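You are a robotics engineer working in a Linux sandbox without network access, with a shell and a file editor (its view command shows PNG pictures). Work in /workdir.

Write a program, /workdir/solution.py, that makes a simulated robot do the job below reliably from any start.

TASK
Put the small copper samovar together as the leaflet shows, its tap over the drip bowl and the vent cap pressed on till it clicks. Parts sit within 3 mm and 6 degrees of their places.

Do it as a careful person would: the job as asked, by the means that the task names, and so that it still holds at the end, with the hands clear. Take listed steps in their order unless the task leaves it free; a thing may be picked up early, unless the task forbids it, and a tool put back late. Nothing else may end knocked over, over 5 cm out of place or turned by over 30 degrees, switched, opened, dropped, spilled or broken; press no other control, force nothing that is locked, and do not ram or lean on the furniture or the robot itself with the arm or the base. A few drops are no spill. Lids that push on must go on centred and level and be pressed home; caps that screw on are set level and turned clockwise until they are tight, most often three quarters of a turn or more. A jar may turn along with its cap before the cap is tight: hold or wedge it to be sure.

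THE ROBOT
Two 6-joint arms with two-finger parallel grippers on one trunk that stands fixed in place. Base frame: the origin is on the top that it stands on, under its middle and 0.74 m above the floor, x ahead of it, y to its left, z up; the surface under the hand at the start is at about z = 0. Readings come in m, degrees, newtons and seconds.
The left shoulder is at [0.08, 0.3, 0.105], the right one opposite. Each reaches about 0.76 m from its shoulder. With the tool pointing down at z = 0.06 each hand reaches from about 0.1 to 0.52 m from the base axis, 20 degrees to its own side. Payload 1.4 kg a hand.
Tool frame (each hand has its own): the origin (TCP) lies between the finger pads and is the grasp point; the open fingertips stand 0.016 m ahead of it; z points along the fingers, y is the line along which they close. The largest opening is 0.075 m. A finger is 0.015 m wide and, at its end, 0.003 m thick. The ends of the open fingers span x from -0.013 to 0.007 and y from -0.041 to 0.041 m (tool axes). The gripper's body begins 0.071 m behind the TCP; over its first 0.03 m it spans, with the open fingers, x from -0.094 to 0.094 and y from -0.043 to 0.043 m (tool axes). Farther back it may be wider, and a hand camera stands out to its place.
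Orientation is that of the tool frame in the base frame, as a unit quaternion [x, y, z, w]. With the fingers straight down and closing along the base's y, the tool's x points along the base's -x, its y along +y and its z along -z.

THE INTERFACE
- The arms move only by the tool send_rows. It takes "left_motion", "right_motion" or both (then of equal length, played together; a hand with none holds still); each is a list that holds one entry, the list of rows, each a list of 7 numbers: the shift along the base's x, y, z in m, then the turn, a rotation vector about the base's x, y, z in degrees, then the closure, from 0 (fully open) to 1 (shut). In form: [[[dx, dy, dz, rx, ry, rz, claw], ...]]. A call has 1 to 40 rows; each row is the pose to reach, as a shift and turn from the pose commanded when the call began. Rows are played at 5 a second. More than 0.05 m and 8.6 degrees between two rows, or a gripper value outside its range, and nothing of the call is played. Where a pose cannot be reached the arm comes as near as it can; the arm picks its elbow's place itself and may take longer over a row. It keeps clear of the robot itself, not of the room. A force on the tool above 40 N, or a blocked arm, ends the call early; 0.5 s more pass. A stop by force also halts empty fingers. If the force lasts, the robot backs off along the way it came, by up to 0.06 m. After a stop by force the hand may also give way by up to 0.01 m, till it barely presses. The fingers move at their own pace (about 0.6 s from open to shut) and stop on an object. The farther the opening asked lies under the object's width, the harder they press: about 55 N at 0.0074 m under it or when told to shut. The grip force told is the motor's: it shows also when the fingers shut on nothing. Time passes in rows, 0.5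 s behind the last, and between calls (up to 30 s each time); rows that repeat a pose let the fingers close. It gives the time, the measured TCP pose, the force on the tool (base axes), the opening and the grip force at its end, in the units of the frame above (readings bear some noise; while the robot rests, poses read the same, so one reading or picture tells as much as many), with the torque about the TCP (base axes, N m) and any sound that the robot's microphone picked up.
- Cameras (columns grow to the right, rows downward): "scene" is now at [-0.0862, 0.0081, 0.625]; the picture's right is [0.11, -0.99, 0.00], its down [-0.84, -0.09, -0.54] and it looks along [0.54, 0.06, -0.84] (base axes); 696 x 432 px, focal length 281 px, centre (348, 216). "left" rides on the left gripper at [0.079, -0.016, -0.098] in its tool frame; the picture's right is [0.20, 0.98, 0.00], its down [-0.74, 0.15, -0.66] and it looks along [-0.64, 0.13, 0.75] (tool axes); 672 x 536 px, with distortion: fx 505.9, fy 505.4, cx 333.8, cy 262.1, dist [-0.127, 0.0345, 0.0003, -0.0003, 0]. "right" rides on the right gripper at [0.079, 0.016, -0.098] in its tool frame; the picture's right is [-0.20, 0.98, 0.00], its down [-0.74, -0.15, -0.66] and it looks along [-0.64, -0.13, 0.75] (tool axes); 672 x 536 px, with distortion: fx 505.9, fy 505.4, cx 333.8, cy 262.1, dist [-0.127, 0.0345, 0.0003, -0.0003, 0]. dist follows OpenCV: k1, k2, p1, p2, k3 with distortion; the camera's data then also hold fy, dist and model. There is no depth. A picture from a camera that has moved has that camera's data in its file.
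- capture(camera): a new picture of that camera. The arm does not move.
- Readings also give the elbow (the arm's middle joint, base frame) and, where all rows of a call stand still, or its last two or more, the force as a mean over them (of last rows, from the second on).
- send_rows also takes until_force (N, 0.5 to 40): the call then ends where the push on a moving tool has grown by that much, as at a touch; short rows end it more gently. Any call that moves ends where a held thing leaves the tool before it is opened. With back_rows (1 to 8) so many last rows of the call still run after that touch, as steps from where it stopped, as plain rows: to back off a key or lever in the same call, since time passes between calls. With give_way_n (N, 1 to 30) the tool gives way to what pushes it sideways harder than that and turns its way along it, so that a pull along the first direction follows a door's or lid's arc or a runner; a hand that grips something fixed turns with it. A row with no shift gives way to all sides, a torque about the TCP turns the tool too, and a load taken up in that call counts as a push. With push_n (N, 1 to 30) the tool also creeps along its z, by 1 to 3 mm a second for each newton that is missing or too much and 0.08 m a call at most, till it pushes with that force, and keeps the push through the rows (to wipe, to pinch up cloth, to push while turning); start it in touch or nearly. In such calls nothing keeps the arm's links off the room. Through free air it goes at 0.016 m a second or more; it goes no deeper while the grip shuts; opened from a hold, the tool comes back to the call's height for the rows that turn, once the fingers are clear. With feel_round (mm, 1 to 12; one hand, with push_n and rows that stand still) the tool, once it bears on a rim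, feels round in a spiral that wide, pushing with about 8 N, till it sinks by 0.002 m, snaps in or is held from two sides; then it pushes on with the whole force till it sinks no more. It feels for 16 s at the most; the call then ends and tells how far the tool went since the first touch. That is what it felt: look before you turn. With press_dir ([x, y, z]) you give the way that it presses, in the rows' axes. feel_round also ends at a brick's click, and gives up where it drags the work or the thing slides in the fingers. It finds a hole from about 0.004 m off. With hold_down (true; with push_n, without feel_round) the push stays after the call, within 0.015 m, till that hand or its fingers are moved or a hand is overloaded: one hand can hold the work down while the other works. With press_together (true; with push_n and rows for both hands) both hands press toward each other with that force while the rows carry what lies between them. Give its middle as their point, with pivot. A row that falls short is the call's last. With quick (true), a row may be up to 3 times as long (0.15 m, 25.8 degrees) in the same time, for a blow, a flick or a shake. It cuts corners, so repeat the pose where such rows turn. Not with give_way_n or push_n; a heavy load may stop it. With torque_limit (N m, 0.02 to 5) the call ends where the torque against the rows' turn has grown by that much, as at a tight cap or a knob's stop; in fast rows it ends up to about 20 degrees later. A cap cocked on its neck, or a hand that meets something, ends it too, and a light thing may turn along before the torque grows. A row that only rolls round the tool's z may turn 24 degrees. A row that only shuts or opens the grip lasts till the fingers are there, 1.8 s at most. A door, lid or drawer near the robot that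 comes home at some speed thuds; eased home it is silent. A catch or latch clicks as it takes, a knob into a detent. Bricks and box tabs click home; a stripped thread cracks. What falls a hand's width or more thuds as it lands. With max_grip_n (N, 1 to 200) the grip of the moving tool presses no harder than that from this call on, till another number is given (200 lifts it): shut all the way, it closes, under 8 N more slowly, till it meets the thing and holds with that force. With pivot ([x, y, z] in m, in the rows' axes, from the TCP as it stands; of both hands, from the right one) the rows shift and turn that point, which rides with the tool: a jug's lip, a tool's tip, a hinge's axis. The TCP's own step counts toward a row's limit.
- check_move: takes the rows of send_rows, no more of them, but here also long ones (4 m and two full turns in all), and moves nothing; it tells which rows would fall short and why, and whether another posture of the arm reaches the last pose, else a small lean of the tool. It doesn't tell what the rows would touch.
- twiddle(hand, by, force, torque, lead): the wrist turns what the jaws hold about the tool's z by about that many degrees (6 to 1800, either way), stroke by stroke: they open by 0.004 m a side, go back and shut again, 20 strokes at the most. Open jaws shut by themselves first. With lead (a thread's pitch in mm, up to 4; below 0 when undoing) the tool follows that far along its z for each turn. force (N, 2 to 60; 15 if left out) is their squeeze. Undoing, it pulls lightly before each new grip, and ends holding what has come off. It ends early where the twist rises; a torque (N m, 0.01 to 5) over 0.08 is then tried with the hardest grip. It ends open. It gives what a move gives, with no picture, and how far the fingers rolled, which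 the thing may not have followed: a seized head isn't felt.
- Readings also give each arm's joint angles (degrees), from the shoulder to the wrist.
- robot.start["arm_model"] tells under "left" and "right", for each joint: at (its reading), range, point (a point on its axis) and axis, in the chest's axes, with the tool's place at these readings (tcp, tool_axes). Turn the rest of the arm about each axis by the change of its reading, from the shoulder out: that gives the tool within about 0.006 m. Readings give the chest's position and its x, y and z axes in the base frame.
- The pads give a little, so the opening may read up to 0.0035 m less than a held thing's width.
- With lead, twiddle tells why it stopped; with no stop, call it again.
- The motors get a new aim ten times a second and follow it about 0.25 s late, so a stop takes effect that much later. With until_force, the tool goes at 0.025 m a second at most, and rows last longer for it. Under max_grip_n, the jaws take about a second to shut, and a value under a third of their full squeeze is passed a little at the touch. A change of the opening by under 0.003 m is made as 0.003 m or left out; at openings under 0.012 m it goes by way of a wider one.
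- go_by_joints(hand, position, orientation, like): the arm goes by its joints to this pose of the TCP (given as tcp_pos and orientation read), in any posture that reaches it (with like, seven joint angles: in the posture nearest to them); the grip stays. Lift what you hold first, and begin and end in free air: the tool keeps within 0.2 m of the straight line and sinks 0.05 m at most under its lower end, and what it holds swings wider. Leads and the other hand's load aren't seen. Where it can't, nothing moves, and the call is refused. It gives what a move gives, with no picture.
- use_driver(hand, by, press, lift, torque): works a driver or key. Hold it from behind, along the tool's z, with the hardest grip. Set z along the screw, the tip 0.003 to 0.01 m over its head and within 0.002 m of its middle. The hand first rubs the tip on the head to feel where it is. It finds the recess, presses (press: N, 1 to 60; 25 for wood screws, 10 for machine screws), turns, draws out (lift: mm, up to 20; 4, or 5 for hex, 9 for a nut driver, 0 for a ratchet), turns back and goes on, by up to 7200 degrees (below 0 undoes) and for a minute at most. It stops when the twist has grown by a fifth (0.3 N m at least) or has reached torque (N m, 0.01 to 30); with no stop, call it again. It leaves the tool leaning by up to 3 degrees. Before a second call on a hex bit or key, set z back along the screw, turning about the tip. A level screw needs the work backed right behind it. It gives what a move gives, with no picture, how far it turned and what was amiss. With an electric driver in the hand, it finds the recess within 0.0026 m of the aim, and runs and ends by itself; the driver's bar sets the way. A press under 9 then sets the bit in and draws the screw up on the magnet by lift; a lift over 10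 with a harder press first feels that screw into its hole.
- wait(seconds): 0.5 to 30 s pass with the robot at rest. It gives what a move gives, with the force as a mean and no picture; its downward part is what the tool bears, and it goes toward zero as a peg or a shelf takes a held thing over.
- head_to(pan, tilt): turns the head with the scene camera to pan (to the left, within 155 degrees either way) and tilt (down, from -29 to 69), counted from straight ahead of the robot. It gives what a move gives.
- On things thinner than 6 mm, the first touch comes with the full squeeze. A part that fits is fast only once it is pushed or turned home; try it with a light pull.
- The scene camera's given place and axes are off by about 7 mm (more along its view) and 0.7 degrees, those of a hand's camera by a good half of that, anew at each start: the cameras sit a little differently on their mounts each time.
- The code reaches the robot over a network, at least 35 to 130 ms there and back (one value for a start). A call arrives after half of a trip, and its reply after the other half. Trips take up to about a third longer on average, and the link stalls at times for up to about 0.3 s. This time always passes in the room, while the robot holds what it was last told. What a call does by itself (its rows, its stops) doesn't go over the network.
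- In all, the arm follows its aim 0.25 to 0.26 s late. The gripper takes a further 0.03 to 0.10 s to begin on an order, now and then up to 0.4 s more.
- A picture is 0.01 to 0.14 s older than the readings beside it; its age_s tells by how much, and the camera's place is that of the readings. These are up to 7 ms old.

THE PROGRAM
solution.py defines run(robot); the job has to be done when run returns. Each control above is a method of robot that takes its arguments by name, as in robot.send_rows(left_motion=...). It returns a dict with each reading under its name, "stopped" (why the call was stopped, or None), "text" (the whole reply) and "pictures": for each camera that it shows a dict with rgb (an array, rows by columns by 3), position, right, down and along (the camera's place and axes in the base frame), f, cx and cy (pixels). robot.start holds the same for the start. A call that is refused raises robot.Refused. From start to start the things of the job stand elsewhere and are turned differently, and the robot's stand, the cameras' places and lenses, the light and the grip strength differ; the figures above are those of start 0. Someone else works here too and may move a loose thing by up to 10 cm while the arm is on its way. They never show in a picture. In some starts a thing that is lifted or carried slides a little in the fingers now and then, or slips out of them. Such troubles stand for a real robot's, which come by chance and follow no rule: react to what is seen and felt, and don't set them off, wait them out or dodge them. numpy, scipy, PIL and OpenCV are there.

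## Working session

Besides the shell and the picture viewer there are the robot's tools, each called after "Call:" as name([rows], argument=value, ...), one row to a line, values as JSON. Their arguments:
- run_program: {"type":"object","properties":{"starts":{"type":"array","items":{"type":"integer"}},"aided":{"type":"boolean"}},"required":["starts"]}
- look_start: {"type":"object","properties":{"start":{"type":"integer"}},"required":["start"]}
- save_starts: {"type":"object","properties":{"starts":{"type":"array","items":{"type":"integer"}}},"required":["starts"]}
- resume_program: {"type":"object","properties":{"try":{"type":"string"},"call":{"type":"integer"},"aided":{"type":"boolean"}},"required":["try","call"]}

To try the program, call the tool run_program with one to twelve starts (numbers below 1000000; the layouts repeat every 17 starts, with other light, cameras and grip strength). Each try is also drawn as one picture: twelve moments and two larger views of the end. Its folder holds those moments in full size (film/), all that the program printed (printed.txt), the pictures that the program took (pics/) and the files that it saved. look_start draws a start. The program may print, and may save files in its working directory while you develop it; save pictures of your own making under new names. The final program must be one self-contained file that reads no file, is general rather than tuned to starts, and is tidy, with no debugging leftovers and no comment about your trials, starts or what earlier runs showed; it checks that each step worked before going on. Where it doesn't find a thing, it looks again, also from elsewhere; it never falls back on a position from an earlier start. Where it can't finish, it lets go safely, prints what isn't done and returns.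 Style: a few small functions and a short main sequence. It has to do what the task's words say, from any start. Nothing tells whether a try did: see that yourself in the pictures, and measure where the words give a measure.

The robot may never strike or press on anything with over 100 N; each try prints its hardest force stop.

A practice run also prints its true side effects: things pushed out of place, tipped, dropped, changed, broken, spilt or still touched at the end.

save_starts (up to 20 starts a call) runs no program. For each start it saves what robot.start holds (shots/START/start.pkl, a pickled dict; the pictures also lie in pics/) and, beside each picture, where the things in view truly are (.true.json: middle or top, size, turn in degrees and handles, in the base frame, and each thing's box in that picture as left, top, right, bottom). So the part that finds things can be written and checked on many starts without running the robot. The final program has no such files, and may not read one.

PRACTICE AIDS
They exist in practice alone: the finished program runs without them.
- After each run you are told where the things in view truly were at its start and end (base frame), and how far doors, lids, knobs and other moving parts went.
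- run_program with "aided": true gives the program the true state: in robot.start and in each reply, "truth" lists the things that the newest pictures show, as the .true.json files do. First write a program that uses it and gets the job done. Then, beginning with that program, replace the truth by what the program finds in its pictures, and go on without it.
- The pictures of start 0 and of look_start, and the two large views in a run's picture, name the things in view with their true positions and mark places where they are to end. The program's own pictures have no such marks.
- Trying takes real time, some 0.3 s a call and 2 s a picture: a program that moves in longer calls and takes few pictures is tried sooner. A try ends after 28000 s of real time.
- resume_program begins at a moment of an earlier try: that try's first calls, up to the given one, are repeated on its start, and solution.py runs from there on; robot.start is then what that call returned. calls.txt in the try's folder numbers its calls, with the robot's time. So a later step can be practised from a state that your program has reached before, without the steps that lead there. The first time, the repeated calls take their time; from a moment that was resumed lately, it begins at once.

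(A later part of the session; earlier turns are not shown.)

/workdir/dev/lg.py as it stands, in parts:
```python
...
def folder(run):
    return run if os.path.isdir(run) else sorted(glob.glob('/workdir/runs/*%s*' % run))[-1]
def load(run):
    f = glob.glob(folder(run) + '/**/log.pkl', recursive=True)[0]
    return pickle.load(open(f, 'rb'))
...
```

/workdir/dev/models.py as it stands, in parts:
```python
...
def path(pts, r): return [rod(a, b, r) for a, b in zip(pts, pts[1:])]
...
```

Call:
run_program(starts=[4000,4001,4002,4003,4004,4005,4006,4007,4008,4009,4010,4011])

```text
start 4000: the program ran to its end; ended at 835 s after 418 calls; force stops 0; side effects: none; picture: runs/049_start4000/film.png
truly, at the start (base frame, m): iron grate middle [0.178, -0.183, 0.012], turned -57.0 degrees; brass drip bowl middle [0.269, 0.297, 0.019], turned -141.0 degrees; copper samovar tank middle [0.454, 0.239, 0.07], turned -100.0 degrees; brass tap key middle [0.437, -0.383, 0.022], turned 150.0 degrees; copper samovar lid middle [0.46, -0.13, 0.02], turned -90.0 degrees; brass crown middle [0.534, -0.343, 0.018], turned -93.0 degrees; small white teapot middle [0.353, -0.271, 0.034], turned 88.0 degrees; steel tea infuser middle [0.137, 0.13, 0.02], turned 68.0 degrees; small teapot lid middle [0.27, -0.177, 0.019], turned -60.0 degrees; brass vent cap middle [0.335, -0.082, 0.015], turned -156.0 degrees; samovar foot middle [0.36, 0.01, 0.028], turned -90.0 degrees; green tray middle [0.38, 0.01, 0.01], turned -90.0 degrees; samovar leaflet middle [0.702, -0.017, 0.193], turned -88.0 degrees
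truly, at the end (base frame, m): brass drip bowl middle [0.291, 0.01, 0.024], turned 159.0 degrees; copper samovar tank middle [0.374, 0.01, 0.104], turned -90.0 degrees; brass tap key middle [0.317, 0.01, 0.094], turned -90.0 degrees; copper samovar lid middle [0.401, 0.01, 0.138], turned -90.0 degrees; brass crown middle [0.4, 0.01, 0.166], turned -48.0 degrees; small white teapot middle [0.399, 0.01, 0.204], turned -89.0 degrees; steel tea infuser middle [0.399, 0.009, 0.222], turned 32.0 degrees; small teapot lid middle [0.399, 0.009, 0.248], turned -44.0 degrees; brass vent cap middle [0.444, 0.01, 0.143], turned -75.0 degrees
Trying again: the vent cap is not where it was.
The samovar is put together.

start 4001: the program ran to its end; ended at 813 s after 414 calls; force stops 0; side effects: none; picture: runs/049_start4001/film.png
truly, at the start (base frame, m): iron grate middle [0.264, 0.246, 0.018], turned 110.0 degrees; brass drip bowl middle [0.376, 0.358, 0.013], turned -64.0 degrees; copper samovar tank middle [0.429, 0.2, 0.07], turned -90.0 degrees; brass tap key middle [0.102, 0.005, 0.022], turned -64.0 degrees; copper samovar lid middle [0.46, -0.13, 0.02], turned -90.0 degrees; brass crown middle [0.449, -0.372, 0.018], turned -142.0 degrees; small white teapot middle [0.345, -0.205, 0.034], turned -90.0 degrees; steel tea infuser middle [0.154, -0.098, 0.02], turned -151.0 degrees; small teapot lid middle [0.143, -0.203, 0.013], turned 165.0 degrees; brass vent cap middle [0.317, -0.308, 0.009], turned 112.0 degrees; samovar foot middle [0.36, 0.01, 0.028], turned -90.0 degrees; green tray middle [0.38, 0.01, 0.01], turned -90.0 degrees; samovar leaflet middle [0.686, 0.016, 0.193], turned -89.0 degrees
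truly, at the end (base frame, m): brass drip bowl middle [0.292, 0.011, 0.024], turned -132.0 degrees; copper samovar tank middle [0.374, 0.01, 0.104], turned -89.0 degrees; brass tap key middle [0.316, 0.009, 0.094], turned -90.0 degrees; copper samovar lid middle [0.401, 0.01, 0.138], turned -88.0 degrees; brass crown middle [0.4, 0.01, 0.166], turned -81.0 degrees; small white teapot middle [0.4, 0.009, 0.204], turned -90.0 degrees; steel tea infuser middle [0.4, 0.009, 0.222], turned -120.0 degrees; small teapot lid middle [0.4, 0.008, 0.248], turned -166.0 degrees; brass vent cap middle [0.444, 0.011, 0.143], turned 37.0 degrees
Trying again: the grate is not where it was.
Trying again: stopped in row 5 (left hand): the held thing left the tool; the commanded pose is now the measured one.
Trying again: stopped in row 5 (left hand): the held thing left the tool; the commanded pose is now the measured one.
The samovar is put together.

start 4002: the program ran to its end; ended at 747 s after 389 calls; force stops 0; side effects: none; picture: runs/049_start4002/film.png
truly, at the start (base frame, m): iron grate middle [0.296, 0.222, 0.018], turned -84.0 degrees; brass drip bowl middle [0.39, 0.363, 0.013], turned 59.0 degrees; copper samovar tank middle [0.453, 0.186, 0.07], turned 168.0 degrees; brass tap key middle [0.562, -0.228, 0.022], turned 29.0 degrees; copper samovar lid middle [0.46, -0.13, 0.02], turned -90.0 degrees; brass crown middle [0.527, -0.331, 0.018], turned -171.0 degrees; small white teapot middle [0.157, -0.188, 0.028], turned 7.0 degrees; steel tea infuser middle [0.196, 0.048, 0.02], turned -101.0 degrees; small teapot lid middle [0.325, -0.23, 0.019], turned 37.0 degrees; brass vent cap middle [0.383, -0.365, 0.009], turned -86.0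 degrees; samovar foot middle [0.36, 0.01, 0.028], turned -90.0 degrees; green tray middle [0.38, 0.01, 0.01], turned -90.0 degrees; samovar leaflet middle [0.7, 0.009, 0.193], turned -88.0 degrees
truly, at the end (base frame, m): brass drip bowl middle [0.292, 0.01, 0.024], turned -5.0 degrees; copper samovar tank middle [0.374, 0.011, 0.104], turned -90.0 degrees; brass tap key middle [0.316, 0.01, 0.094], turned 92.0 degrees; copper samovar lid middle [0.399, 0.01, 0.138], turned -90.0 degrees; brass crown middle [0.4, 0.01, 0.166], turned -111.0 degrees; small white teapot middle [0.4, 0.01, 0.204], turned -91.0 degrees; steel tea infuser middle [0.4, 0.01, 0.222], turned -91.0 degrees; small teapot lid middle [0.4, 0.009, 0.248], turned 52.0 degrees; brass vent cap middle [0.442, 0.01, 0.143], turned 17.0 degrees
Trying again: stopped in row 5 (right hand): the held thing left the tool; the commanded pose is now the measured one.
The samovar is put together.

start 4003: the program ran to its end; ended at 713 s after 390 calls; force stops 0; side effects: none; picture: runs/049_start4003/film.png
truly, at the start (base frame, m): iron grate middle [0.143, -0.022, 0.012], turned 117.0 degrees; brass drip bowl middle [0.28, 0.365, 0.013], turned 57.0 degrees; copper samovar tank middle [0.459, 0.202, 0.07], turned -7.0 degrees; brass tap key middle [0.045, -0.078, 0.022], turned 0.0 degrees; copper samovar lid middle [0.46, -0.13, 0.02], turned -90.0 degrees; brass crown middle [0.45, -0.247, 0.024], turned 149.0 degrees; small white teapot middle [0.345, -0.205, 0.034], turned -90.0 degrees; steel tea infuser middle [0.297, 0.183, 0.026], turned -90.0 degrees; small teapot lid middle [0.562, -0.184, 0.016], turned -180.0 degrees; brass vent cap middle [0.194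, -0.22, 0.009], turned -15.0 degrees; samovar foot middle [0.36, 0.01, 0.028], turned -90.0 degrees; green tray middle [0.38, 0.01, 0.01], turned -90.0 degrees; samovar leaflet middle [0.698, -0.015, 0.193], turned -90.0 degrees
truly, at the end (base frame, m): brass drip bowl middle [0.291, 0.01, 0.024], turned -20.0 degrees; copper samovar tank middle [0.373, 0.011, 0.104], turned -91.0 degrees; brass tap key middle [0.316, 0.012, 0.094], turned 90.0 degrees; copper samovar lid middle [0.399, 0.01, 0.138], turned -91.0 degrees; brass crown middle [0.399, 0.01, 0.166], turned 178.0 degrees; small white teapot middle [0.399, 0.009, 0.204], turned -91.0 degrees; steel tea infuser middle [0.4, 0.01, 0.222], turned -122.0 degrees; small teapot lid middle [0.4, 0.01, 0.248], turned -137.0 degrees; brass vent cap middle [0.442, 0.009, 0.143], turned -33.0 degrees
The samovar is put together.

start 4004: the program ran to its end; ended at 812 s after 430 calls; force stops 0; side effects: none; picture: runs/049_start4004/film.png
truly, at the start (base frame, m): iron grate middle [0.292, 0.153, 0.018], turned -77.0 degrees; brass drip bowl middle [0.229, 0.356, 0.013], turned 31.0 degrees; copper samovar tank middle [0.462, 0.27, 0.07], turned -63.0 degrees; brass tap key middle [0.517, -0.023, 0.028], turned -168.0 degrees; copper samovar lid middle [0.46, -0.13, 0.02], turned -90.0 degrees; brass crown middle [0.325, -0.371, 0.018], turned -21.0 degrees; small white teapot middle [0.345, -0.205, 0.034], turned -90.0 degrees; steel tea infuser middle [0.168, 0.099, 0.02], turned 39.0 degrees; small teapot lid middle [0.144, -0.191, 0.013], turned 22.0 degrees; brass vent cap middle [0.502, -0.228, 0.015], turned -92.0 degrees; samovar foot middle [0.36, 0.01, 0.028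], turned -90.0 degrees; green tray middle [0.38, 0.01, 0.01], turned -90.0 degrees; samovar leaflet middle [0.696, -0.002, 0.193], turned -93.0 degrees
truly, at the end (base frame, m): brass drip bowl middle [0.291, 0.009, 0.024], turned -60.0 degrees; copper samovar tank middle [0.373, 0.01, 0.104], turned -89.0 degrees; brass tap key middle [0.316, 0.01, 0.094], turned -89.0 degrees; copper samovar lid middle [0.401, 0.01, 0.138], turned -90.0 degrees; brass crown middle [0.4, 0.01, 0.166], turned 69.0 degrees; small white teapot middle [0.4, 0.009, 0.204], turned -90.0 degrees; steel tea infuser middle [0.4, 0.01, 0.222], turned 8.0 degrees; small teapot lid middle [0.401, 0.01, 0.248], turned 67.0 degrees
Trying again: the crown is not where it was.
The samovar is put together.

start 4005: the program ran to its end; ended at 766 s after 368 calls; force stops 0; side effects: none; picture: runs/049_start4005/film.png
truly, at the start (base frame, m): iron grate middle [0.139, 0.195, 0.012], turned 1.0 degrees; brass drip bowl middle [0.214, 0.311, 0.019], turned 57.0 degrees; copper samovar tank middle [0.391, 0.267, 0.07], turned -99.0 degrees; brass tap key middle [0.511, -0.016, 0.022], turned -127.0 degrees; copper samovar lid middle [0.41, -0.08, 0.02], turned -90.0 degrees; brass crown middle [0.461, -0.211, 0.024], turned 149.0 degrees; small white teapot middle [0.295, -0.155, 0.034], turned -90.0 degrees; steel tea infuser middle [0.084, 0.095, 0.02], turned -118.0 degrees; small teapot lid middle [0.296, -0.267, 0.016], turned -59.0 degrees; brass vent cap middle [0.45, 0.131, 0.015], turned 125.0 degrees; samovar foot middle [0.31, 0.06, 0.028], turned -90.0 degrees; green tray middle [0.33, 0.06, 0.01], turned -90.0 degrees; samovar leaflet middle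 [0.646, 0.061, 0.193], turned -87.0 degrees
truly, at the end (base frame, m): brass drip bowl middle [0.241, 0.06, 0.024], turned -33.0 degrees; copper samovar tank middle [0.324, 0.061, 0.104], turned -90.0 degrees; brass tap key middle [0.267, 0.06, 0.094], turned -91.0 degrees; copper samovar lid middle [0.351, 0.06, 0.138], turned -90.0 degrees; brass crown middle [0.35, 0.061, 0.166], turned 179.0 degrees; small white teapot middle [0.35, 0.061, 0.204], turned -90.0 degrees; steel tea infuser middle [0.35, 0.061, 0.222], turned -164.0 degrees; small teapot lid middle [0.35, 0.061, 0.248], turned 16.0 degrees; brass vent cap middle [0.394, 0.06, 0.143], turned 156.0 degrees
Trying again: stopped in row 10 (left hand): the held thing left the tool; the commanded pose is now the measured one.
The samovar is put together.

start 4006: the program ran to its end; ended at 779 s after 386 calls; force stops 0; side effects: none; picture: runs/049_start4006/film.png
truly, at the start (base frame, m): iron grate middle [0.3, 0.11, 0.018], turned -94.0 degrees; brass drip bowl middle [0.285, 0.187, 0.019], turned 138.0 degrees; copper samovar tank middle [0.455, 0.19, 0.07], turned -88.0 degrees; brass tap key middle [0.555, -0.137, 0.022], turned 19.0 degrees; copper samovar lid middle [0.46, -0.13, 0.02], turned -90.0 degrees; brass crown middle [0.353, -0.365, 0.018], turned -66.0 degrees; small white teapot middle [0.345, -0.205, 0.034], turned -90.0 degrees; steel tea infuser middle [0.151, 0.157, 0.02], turned 138.0 degrees; small teapot lid middle [0.117, -0.069, 0.013], turned -176.0 degrees; brass vent cap middle [0.494, 0.002, 0.015], turned -140.0 degrees; samovar foot middle [0.36, 0.01, 0.028], turned -90.0 degrees; green tray middle [0.38, 0.01, 0.01], turned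 -90.0 degrees; samovar leaflet middle [0.692, -0.006, 0.193], turned -92.0 degrees
truly, at the end (base frame, m): brass drip bowl middle [0.292, 0.011, 0.024], turned 108.0 degrees; copper samovar tank middle [0.374, 0.01, 0.104], turned -89.0 degrees; brass tap key middle [0.316, 0.009, 0.094], turned 91.0 degrees; copper samovar lid middle [0.401, 0.009, 0.138], turned -90.0 degrees; brass crown middle [0.399, 0.01, 0.166], turned -4.0 degrees; small white teapot middle [0.4, 0.009, 0.204], turned -90.0 degrees; steel tea infuser middle [0.4, 0.01, 0.222], turned 108.0 degrees; small teapot lid middle [0.4, 0.01, 0.248], turned -130.0 degrees; brass vent cap middle [0.444, 0.009, 0.143], turned 176.0 degrees
The samovar is put together.

start 4007: the program ran to its end; ended at 1004 s after 451 calls; force stops 0; side effects: none; picture: runs/049_start4007/film.png
truly, at the start (base frame, m): iron grate middle [0.191, 0.02, 0.012], turned 142.0 degrees; brass drip bowl middle [0.26, 0.293, 0.019], turned 180.0 degrees; copper samovar tank middle [0.429, 0.3, 0.07], turned -90.0 degrees; brass tap key middle [0.158, 0.162, 0.022], turned 18.0 degrees; copper samovar lid middle [0.46, -0.03, 0.02], turned -90.0 degrees; brass crown middle [0.47, -0.15, 0.024], turned -90.0 degrees; small white teapot middle [0.345, -0.105, 0.034], turned -90.0 degrees; steel tea infuser middle [0.152, 0.286, 0.02], turned 109.0 degrees; small teapot lid middle [0.431, -0.271, 0.013], turned 111.0 degrees; brass vent cap middle [0.194, 0.21, 0.009], turned 133.0 degrees; samovar foot middle [0.36, 0.11, 0.028], turned -90.0 degrees; green tray middle [0.38, 0.11, 0.01], turned -90.0 degrees; samovar leaflet middle [0.693, 0.134, 0.193], turned -93.0 degrees
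truly, at the end (base frame, m): brass drip bowl middle [0.291, 0.111, 0.024], turned 134.0 degrees; copper samovar tank middle [0.374, 0.11, 0.104], turned -90.0 degrees; brass tap key middle [0.316, 0.11, 0.094], turned 91.0 degrees; copper samovar lid middle [0.4, 0.11, 0.138], turned -90.0 degrees; brass crown middle [0.401, 0.11, 0.166], turned -90.0 degrees; small white teapot middle [0.402, 0.111, 0.204], turned -90.0 degrees; steel tea infuser middle [0.401, 0.112, 0.222], turned 60.0 degrees; small teapot lid middle [0.401, 0.112, 0.248], turned 171.0 degrees
Trying again: the fingers missed the infuser.
The samovar is put together.

start 4008: the program ran to its end; ended at 846 s after 416 calls; force stops 0; side effects: none; picture: runs/049_start4008/film.png
truly, at the start (base frame, m): iron grate middle [0.159, 0.168, 0.012], turned 13.0 degrees; brass drip bowl middle [0.274, 0.279, 0.019], turned 100.0 degrees; copper samovar tank middle [0.429, 0.3, 0.07], turned -90.0 degrees; brass tap key middle [0.401, -0.128, 0.028], turned 58.0 degrees; copper samovar lid middle [0.46, -0.03, 0.02], turned -90.0 degrees; brass crown middle [0.46, -0.271, 0.018], turned -145.0 degrees; small white teapot middle [0.165, -0.174, 0.028], turned -34.0 degrees; steel tea infuser middle [0.149, 0.251, 0.02], turned 142.0 degrees; small teapot lid middle [0.169, 0.028, 0.013], turned 44.0 degrees; brass vent cap middle [0.307, -0.108, 0.015], turned 65.0 degrees; samovar foot middle [0.36, 0.11, 0.028], turned -90.0 degrees; green tray middle [0.38, 0.11, 0.01], turned -90.0 degrees; samovar leaflet middle [0.688, 0.115, 0.193], turned -90.0 degrees
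truly, at the end (base frame, m): brass drip bowl middle [0.292, 0.111, 0.024], turned 55.0 degrees; copper samovar tank middle [0.373, 0.109, 0.104], turned -90.0 degrees; brass tap key middle [0.316, 0.109, 0.094], turned 90.0 degrees; copper samovar lid middle [0.401, 0.11, 0.138], turned -90.0 degrees; brass crown middle [0.4, 0.11, 0.166], turned -99.0 degrees; small white teapot middle [0.4, 0.108, 0.204], turned -90.0 degrees; steel tea infuser middle [0.399, 0.109, 0.222], turned 67.0 degrees; small teapot lid middle [0.4, 0.11, 0.248], turned 74.0 degrees
Trying again: the grate is not where it was.
The samovar is put together.

start 4009: the program ran to its end; ended at 806 s after 396 calls; force stops 0; side effects: none; picture: runs/049_start4009/film.png
truly, at the start (base frame, m): iron grate middle [0.148, 0.013, 0.012], turned 93.0 degrees; brass drip bowl middle [0.267, 0.358, 0.019], turned -149.0 degrees; copper samovar tank middle [0.431, 0.417, 0.07], turned 168.0 degrees; brass tap key middle [0.202, -0.002, 0.022], turned -98.0 degrees; copper samovar lid middle [0.46, -0.03, 0.02], turned -90.0 degrees; brass crown middle [0.47, -0.15, 0.024], turned -90.0 degrees; small white teapot middle [0.345, -0.105, 0.034], turned -90.0 degrees; steel tea infuser middle [0.185, 0.146, 0.02], turned 26.0 degrees; small teapot lid middle [0.45, -0.271, 0.013], turned -152.0 degrees; brass vent cap middle [0.374, 0.2, 0.015], turned 173.0 degrees; samovar foot middle [0.36, 0.11, 0.028], turned -90.0 degrees; green tray middle [0.38, 0.11, 0.01], turned -90.0 degrees; samovar leaflet middle [0.699, 0.114, 0.193], turned -88.0 degrees
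truly, at the end (base frame, m): brass drip bowl middle [0.291, 0.111, 0.024], turned 136.0 degrees; copper samovar tank middle [0.373, 0.11, 0.104], turned -90.0 degrees; brass tap key middle [0.316, 0.11, 0.094], turned -90.0 degrees; copper samovar lid middle [0.401, 0.11, 0.138], turned -90.0 degrees; brass crown middle [0.4, 0.11, 0.166], turned -59.0 degrees; small white teapot middle [0.4, 0.11, 0.204], turned -90.0 degrees; steel tea infuser middle [0.399, 0.11, 0.222], turned 87.0 degrees; small teapot lid middle [0.4, 0.109, 0.248], turned -106.0 degrees
The samovar is put together.

start 4010: the program ran to its end; ended at 1101 s after 516 calls; force stops 0; side effects: none; picture: runs/049_start4010/film.png
truly, at the start (base frame, m): iron grate middle [0.161, 0.168, 0.012], turned -102.0 degrees; brass drip bowl middle [0.334, 0.339, 0.019], turned -10.0 degrees; copper samovar tank middle [0.475, 0.362, 0.07], turned 95.0 degrees; brass tap key middle [0.151, 0.246, 0.022], turned 142.0 degrees; copper samovar lid middle [0.387, -0.035, 0.02], turned 88.0 degrees; brass crown middle [0.337, -0.285, 0.018], turned 146.0 degrees; small white teapot middle [0.16, 0.002, 0.028], turned 107.0 degrees; steel tea infuser middle [0.476, 0.234, 0.026], turned -178.0 degrees; small teapot lid middle [0.437, -0.265, 0.013], turned -166.0 degrees; brass vent cap middle [0.365, -0.181, 0.015], turned 41.0 degrees; samovar foot middle [0.36, 0.11, 0.028], turned -90.0 degrees; green tray middle [0.38, 0.11, 0.01], turned -90.0 degrees; samovar leaflet middle [0.692, 0.101, 0.193], turned -91.0 degrees
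truly, at the end (base frame, m): brass drip bowl middle [0.292, 0.111, 0.024], turned -59.0 degrees; copper samovar tank middle [0.373, 0.11, 0.104], turned -90.0 degrees; brass tap key middle [0.316, 0.11, 0.094], turned 89.0 degrees; copper samovar lid middle [0.401, 0.11, 0.138], turned -90.0 degrees; brass crown middle [0.4, 0.109, 0.166], turned -143.0 degrees; small white teapot middle [0.4, 0.109, 0.204], turned -89.0 degrees; steel tea infuser middle [0.4, 0.11, 0.222], turned -178.0 degrees; small teapot lid middle [0.4, 0.11, 0.248], turned -108.0 degrees
Trying again: stopped in row 4 (left hand): the held thing left the tool; the commanded pose is now the measured one.
Trying again: stopped in row 5 (right hand): the held thing left the tool; the commanded pose is now the measured one.
The samovar is put together.

start 4011: the program ran to its end; ended at 1045 s after 481 calls; force stops 0; side effects: none; picture: runs/049_start4011/film.png
truly, at the start (base frame, m): iron grate middle [0.164, 0.068, 0.012], turned 0.0 degrees; brass drip bowl middle [0.231, 0.471, 0.013], turned 179.0 degrees; copper samovar tank middle [0.429, 0.3, 0.07], turned -90.0 degrees; brass tap key middle [0.501, 0.104, 0.028], turned 68.0 degrees; copper samovar lid middle [0.46, -0.03, 0.02], turned -90.0 degrees; brass crown middle [0.526, -0.235, 0.018], turned 88.0 degrees; small white teapot middle [0.154, -0.046, 0.028], turned -106.0 degrees; steel tea infuser middle [0.3, 0.219, 0.026], turned -169.0 degrees; small teapot lid middle [0.339, -0.266, 0.013], turned 136.0 degrees; brass vent cap middle [0.571, -0.073, 0.008], turned 84.0 degrees; samovar foot middle [0.36, 0.11, 0.028], turned -90.0 degrees; green tray middle [0.38, 0.11, 0.01], turned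 -90.0 degrees; samovar leaflet middle [0.698, 0.115, 0.193], turned -91.0 degrees
truly, at the end (base frame, m): brass drip bowl middle [0.292, 0.111, 0.024], turned 104.0 degrees; copper samovar tank middle [0.374, 0.111, 0.104], turned -91.0 degrees; brass tap key middle [0.317, 0.112, 0.094], turned 91.0 degrees; copper samovar lid middle [0.4, 0.111, 0.138], turned -91.0 degrees; brass crown middle [0.4, 0.11, 0.166], turned 133.0 degrees; small white teapot middle [0.4, 0.11, 0.204], turned -91.0 degrees; steel tea infuser middle [0.401, 0.11, 0.222], turned 165.0 degrees; small teapot lid middle [0.401, 0.109, 0.248], turned 149.0 degrees
The samovar is put together.
```

```bash
cd /workdir && cp solution.py /tmp/good_049.py && rm -rf /tmp/src_049 && cp -r src /tmp/src_049 && cmp solution.py runs/049_start4000/solution.py && ls runs/049_start4004 runs/049_start4004/film | head -40; for d in runs/049_*; do echo $d snaps $(grep -ci "snap" $d/calls.txt) pics $(ls $d/pics/*.png | wc -l); done; tail -3 runs/049_start4004/calls.txt | cut -c1-200; cat dev/mont.py
```

```text
runs/049_start4004:
calls.txt
film
film.png
pics
printed.txt
solution.py

runs/049_start4004/film:
00_0s.png
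01_26s.png
02_68s.png
03_94s.png
04_128s.png
05_180s.png
06_259s.png
07_384s.png
08_479s.png
09_561s.png
10_745s.png
11_812s.png
runs/049_start4000 snaps 0 pics 116
runs/049_start4001 snaps 0 pics 113
runs/049_start4002 snaps 0 pics 103
runs/049_start4003 snaps 0 pics 98
runs/049_start4004 snaps 0 pics 113
runs/049_start4005 snaps 0 pics 99
runs/049_start4006 snaps 0 pics 100
runs/049_start4007 snaps 0 pics 119
runs/049_start4008 snaps 0 pics 109
runs/049_start4009 snaps 0 pics 106
runs/049_start4010 snaps 0 pics 138
runs/049_start4011 snaps 0 pics 128
428 805.6 s capture
429 811.5 s send_rows
430 812.4 s send_rows
import cv2,sys,numpy as np
# mont.py out cols scale [r] files...
out,cols,scale=sys.argv[1],int(sys.argv[2]),float(sys.argv[3]); fs=sys.argv[4:]
rot=fs[0]=='r'
if rot: fs=fs[1:]
ims=[]
for f in fs:
    im=cv2.imread(f)
    if rot and 'scene' not in f: im=im[::-1,::-1].copy()
    im=cv2.resize(im,None,fx=scale,fy=scale,interpolation=cv2.INTER_AREA if scale<1 else cv2.INTER_CUBIC)
    cv2.putText(im,f.split('/')[-1][:-4],(3,14),0,.5,(0,0,255),1); ims.append(im)
H=max(i.shape[0] for i in ims);W=max(i.shape[1] for i in ims)
rows=(len(ims)+cols-1)//cols
M=np.zeros((rows*H,cols*W,3),np.uint8)
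for k,i in enumerate(ims): M[k//cols*H:k//cols*H+i.shape[0],k%cols*W:k%cols*W+i.shape[1]]=i
cv2.imwrite(out,M)
```

View /workdir/runs/049_start4010/film.png

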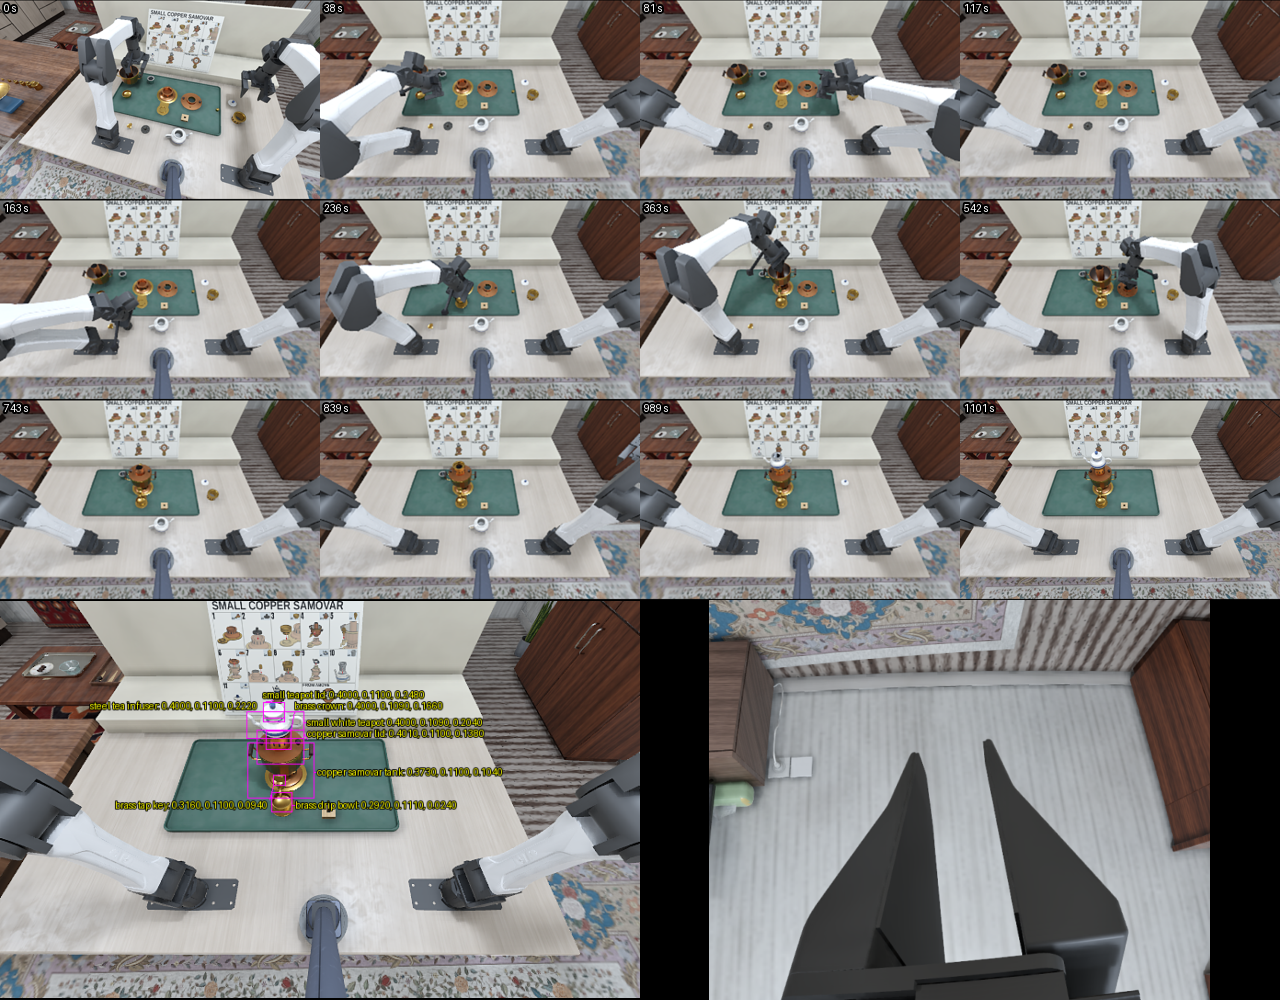

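```bash
cd /workdir && fs=""; for s in 4004 4007 4008 4009 4010 4011; do fs="$fs $(ls runs/049_start$s/pics/*.png | sort -V | tail -4 | tr '\n' ' ')"; done; python3 dev/mont.py /tmp/o.png 6 .42 r $fs
```

```text
(no output)
```

View /tmp/o.png

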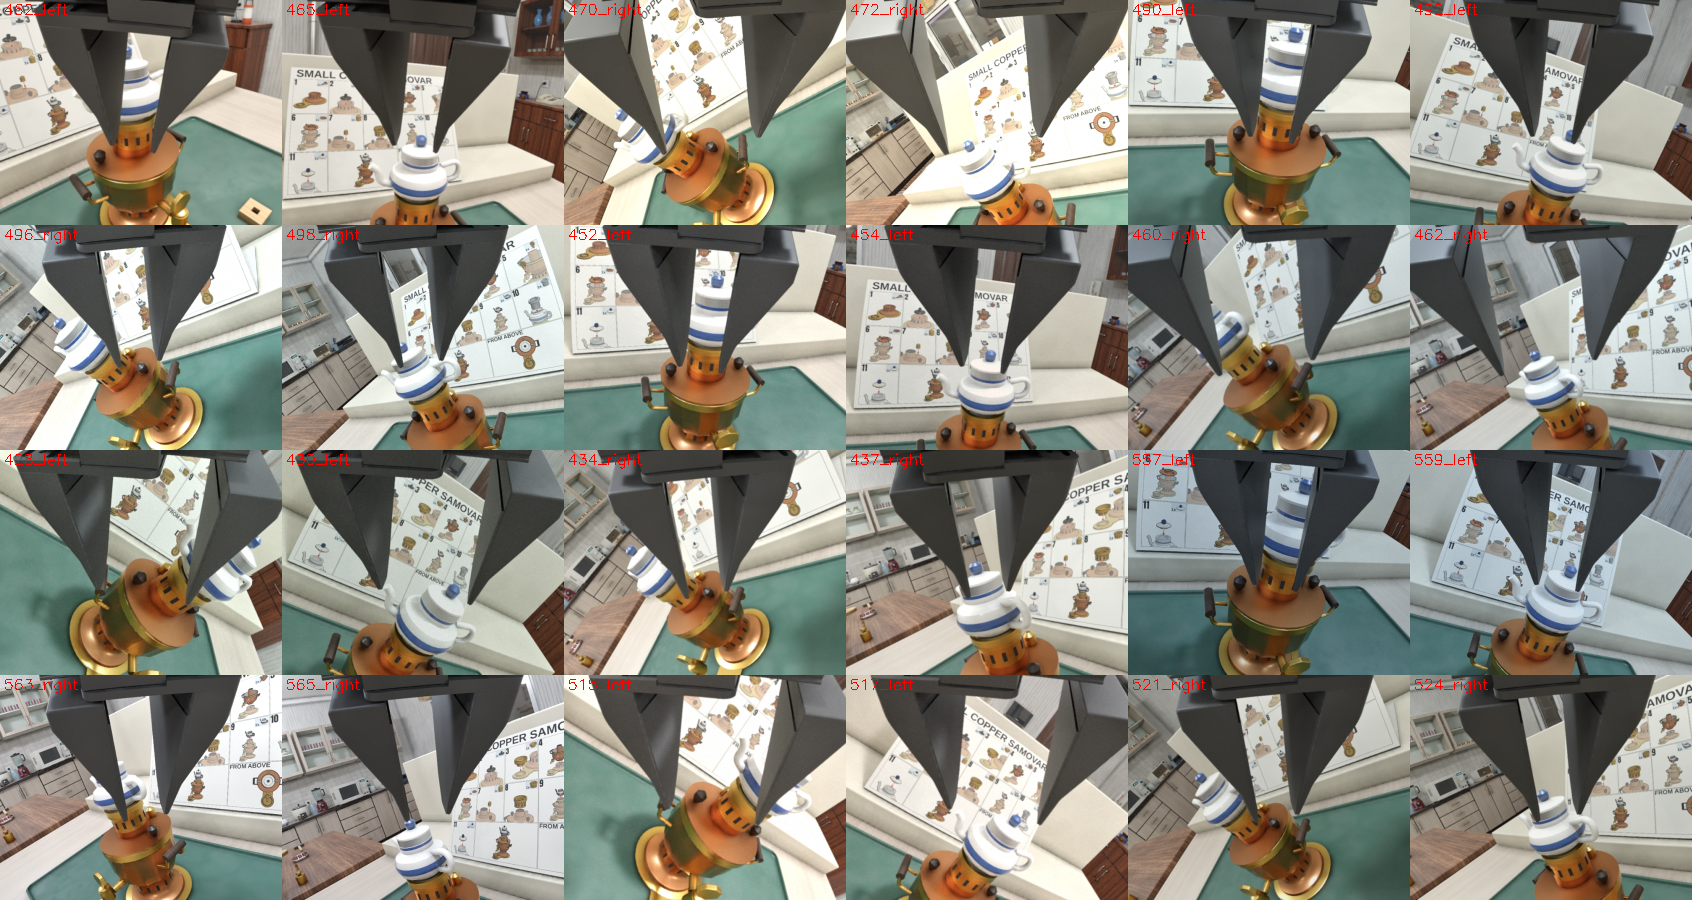

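```bash
cd /workdir/dev && export OMP_NUM_THREADS=1 && cat > endcrop.py <<'E'
"""endcrop.py out run:x,y ... : the last clear hand-camera views of the cap, and the late views of the grate"""
from lg import *
import json
rows=[]
for a in sys.argv[2:]:
    run,xy=a.split(':'); x,y=map(float,xy.split(','))
    fs=sorted([f for f in glob.glob(folder(run)+'/pics/*.png') if 'scene' not in f],key=lambda f:int(os.path.basename(f).split('_')[0]))
    caps,grates=[],[]
    for f in fs:
        j=json.load(open(f[:-4]+'.json')); c=np.array(j['position']); R=np.c_[j['right'],j['down'],j['along']]
        for P,out,size in (((x+.043,y,.143),caps,.04),((x,y,.04),grates,.05)):
            d=(np.array(P)-c)@R; px=d[:2]/d[2]*j['f']+[j['cx'],j['cy']]
            if not(.05<d[2]<.32 and 30<px[0]<640 and 30<px[1]<506): continue
            if out is caps:
                ray=np.linspace(P,c,60)
                if ((norm(ray[:,:2]-(x,y),axis=1)<.036)&(ray[:,2]<.26)).any(): continue
            out.append((f,px,size*j['f']/d[2],d[2],c))
    near=[g for g in grates if g[3]<.2 and g[4][2]<.22]
    first=[g for g in near if int(os.path.basename(g[0]).split('_')[0])<int(os.path.basename(near[0][0]).split('_')[0])+22] if near else grates[:1]
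    ims=[]
    for f,px,r,_,_ in [first[-1]]+caps[-3:]:
        im=cv2.getRectSubPix(cv2.imread(f),(int(2*r),)*2,tuple(map(float,px)))[::-1,::-1]
        im=cv2.resize(im,(200,200),interpolation=cv2.INTER_AREA); cv2.putText(im,run[-4:]+' '+os.path.basename(f)[:-4],(3,14),0,.5,(255,255,0),1); ims.append(im)
    rows.append(np.hstack(ims+[0*ims[0]]*(4-len(ims))))
rows+=[0*rows[0]]*(len(rows)%2)
cv2.imwrite(sys.argv[1],np.vstack([np.hstack(rows[i:i+2]) for i in range(0,len(rows),2)]))
E
python3 endcrop.py /tmp/o.png 049_start400{0,1,2,3,4}:.4,.01 049_start4005:.35,.06 049_start4006:.4,.01 049_start40{07,08,09,10,11}:.4,.11
```

```text
(no output)
```

View /tmp/o.png

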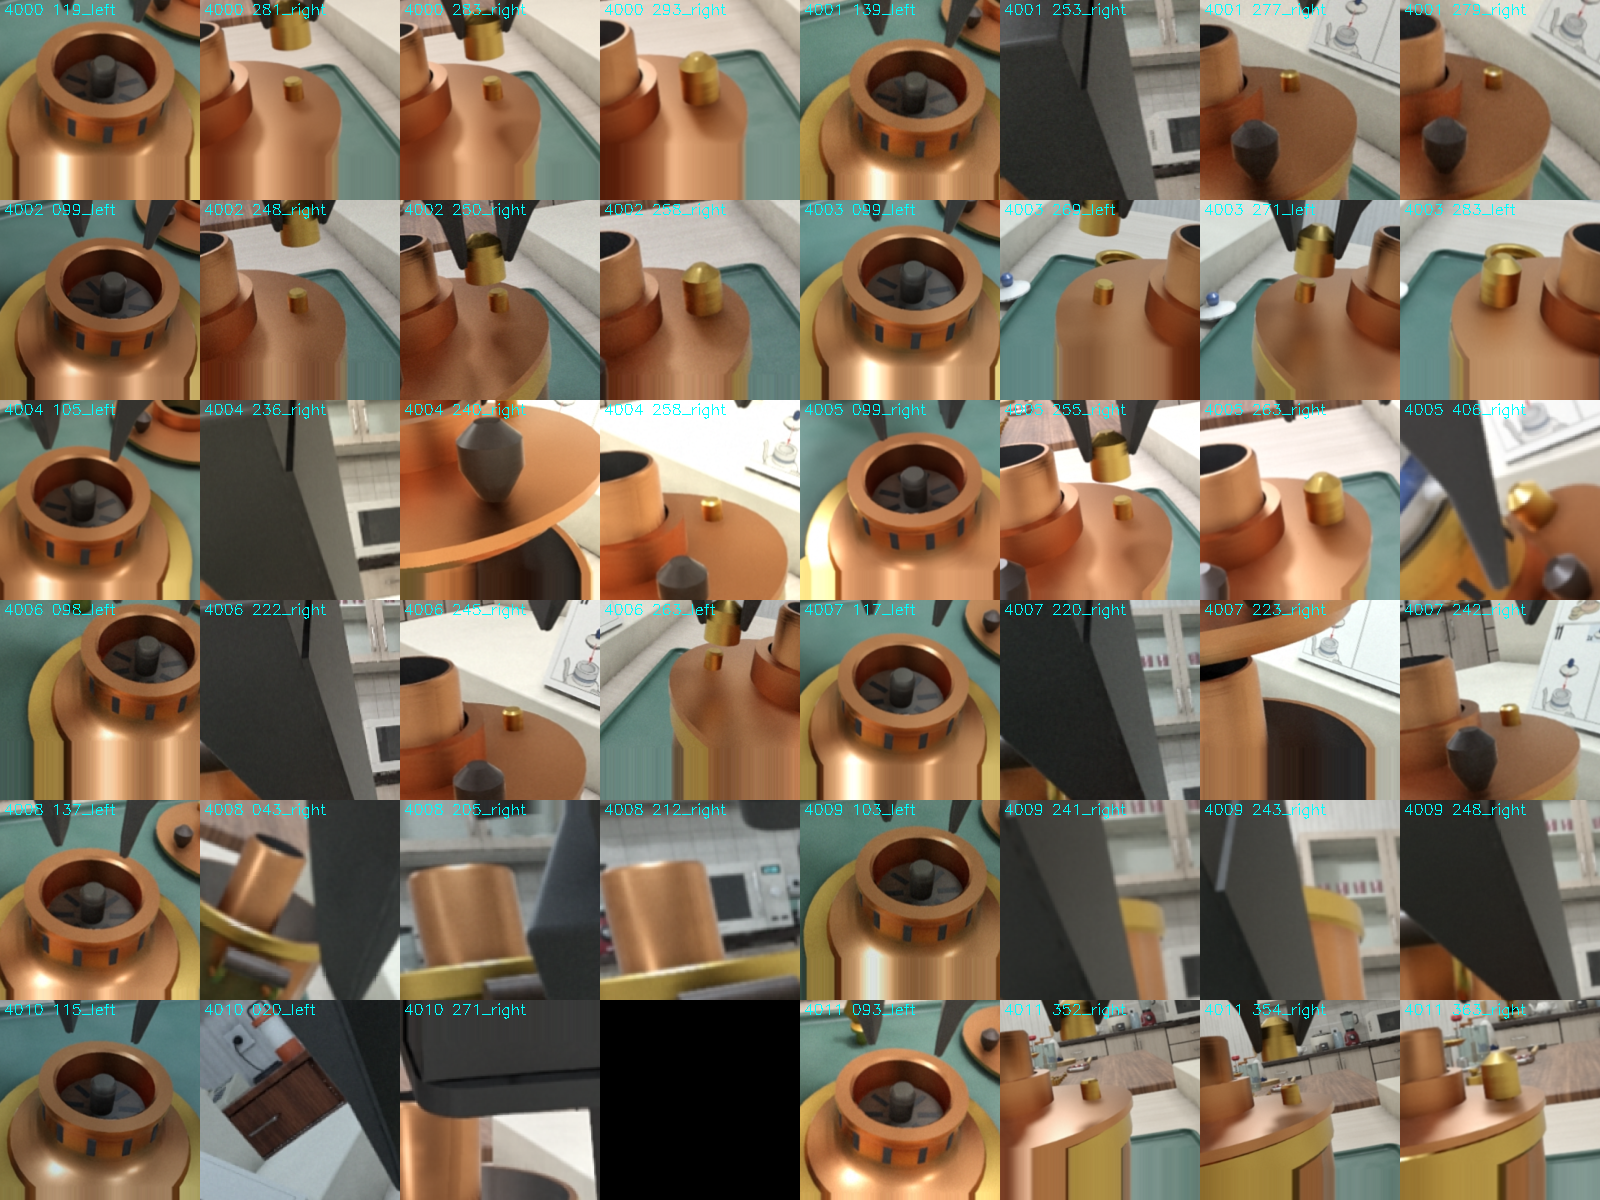

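```bash
cd /workdir/dev && export OMP_NUM_THREADS=1 && cat > capcrop.py <<'E'
"""capcrop.py out run:x,y ... : the cap in the pictures around the press (fingers shut)"""
from lg import *
import json
rows=[]
for a in sys.argv[2:]:
    run,xy=a.split(':'); x,y=map(float,xy.split(','))
    fs=sorted([f for f in glob.glob(folder(run)+'/pics/*.png') if 'scene' not in f],key=lambda f:int(os.path.basename(f).split('_')[0]))
    caps=[]
    for f in fs:
        j=json.load(open(f[:-4]+'.json')); c=np.array(j['position']); R=np.c_[j['right'],j['down'],j['along']]
        d=(np.array((x+.043,y,.143))-c)@R; px=d[:2]/d[2]*j['f']+[j['cx'],j['cy']]
        if not(.05<d[2]<.4 and 5<px[0]<667 and 5<px[1]<531 and c[2]>.17): continue
        im=cv2.imread(f); band=im[300:400,200:470].astype(int); dark=(band.max(-1)<110)&(np.ptp(band,axis=-1)<22)
        cols=np.flatnonzero(dark.mean(0)>.5); shut=len(cols)>25 and len(cols)>.93*(np.ptp(cols)+1) and 5<cols.min() and cols.max()<265
        caps.append((f,px,.04*j['f']/d[2],shut,d[2]))
    k=max([i for i,c in enumerate(caps) if c[3] and c[4]<.19] or [0])
    ims=[]
    for f,px,r,_,_ in caps[k-1:k+3]:
        im=cv2.getRectSubPix(cv2.imread(f),(int(2*r),)*2,tuple(map(float,px)))[::-1,::-1]
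        im=cv2.resize(im,(200,200),interpolation=cv2.INTER_AREA); cv2.putText(im,run[-4:]+' '+os.path.basename(f)[:-4],(3,14),0,.5,(255,255,0),1); ims.append(im)
    rows.append(np.hstack(ims+[np.zeros((200,200,3),np.uint8)]*(4-len(ims))))
rows+=[0*rows[0]]*(len(rows)%2)
cv2.imwrite(sys.argv[1],np.vstack([np.hstack(rows[i:i+2]) for i in range(0,len(rows),2)]))
E
python3 capcrop.py /tmp/o.png 049_start4004:.4,.01 049_start40{07,08,09,10,11}:.4,.11
```

```text
(no output)
```

View /tmp/o.png

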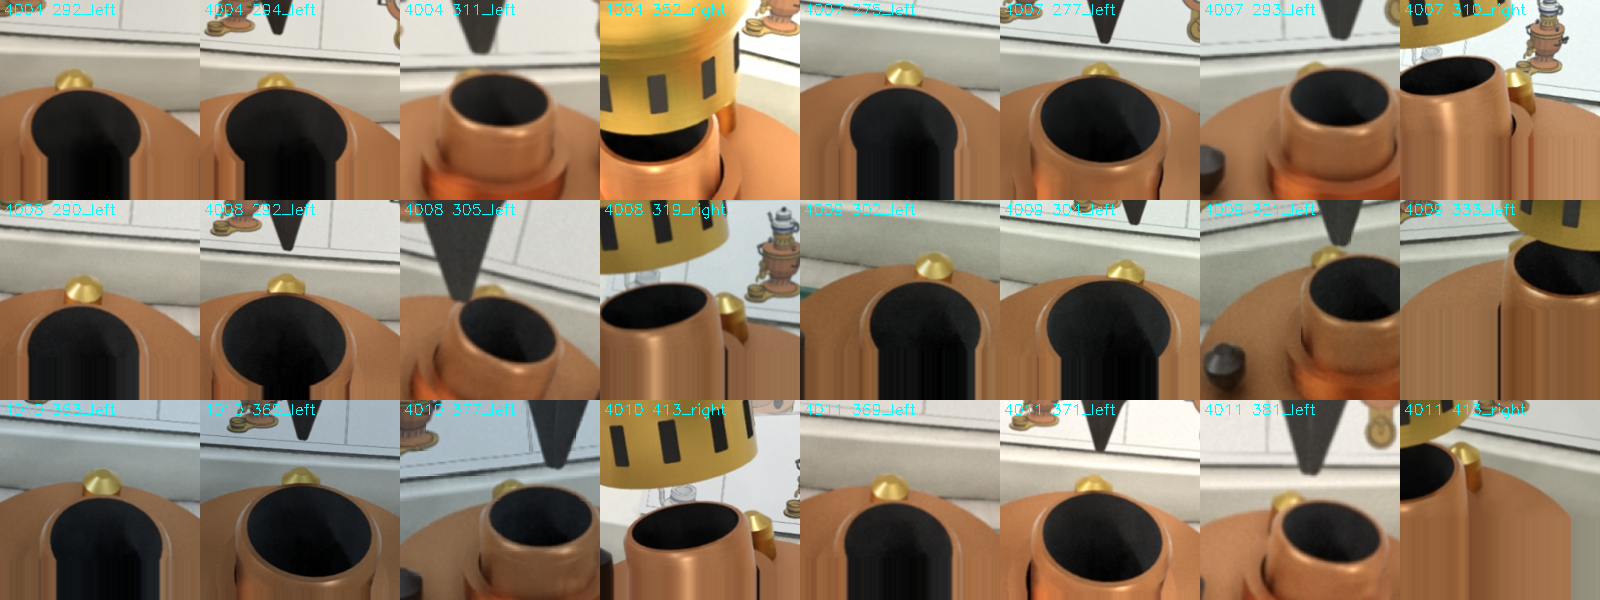

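```bash
cd /workdir && cmp solution.py /tmp/good_049.py && echo same && wc -l solution.py && ls
```

```text
same
1705 solution.py
__pycache__
build.sh
dev
pics
runs
shots
show_true.py
solution.py
src
start0
```

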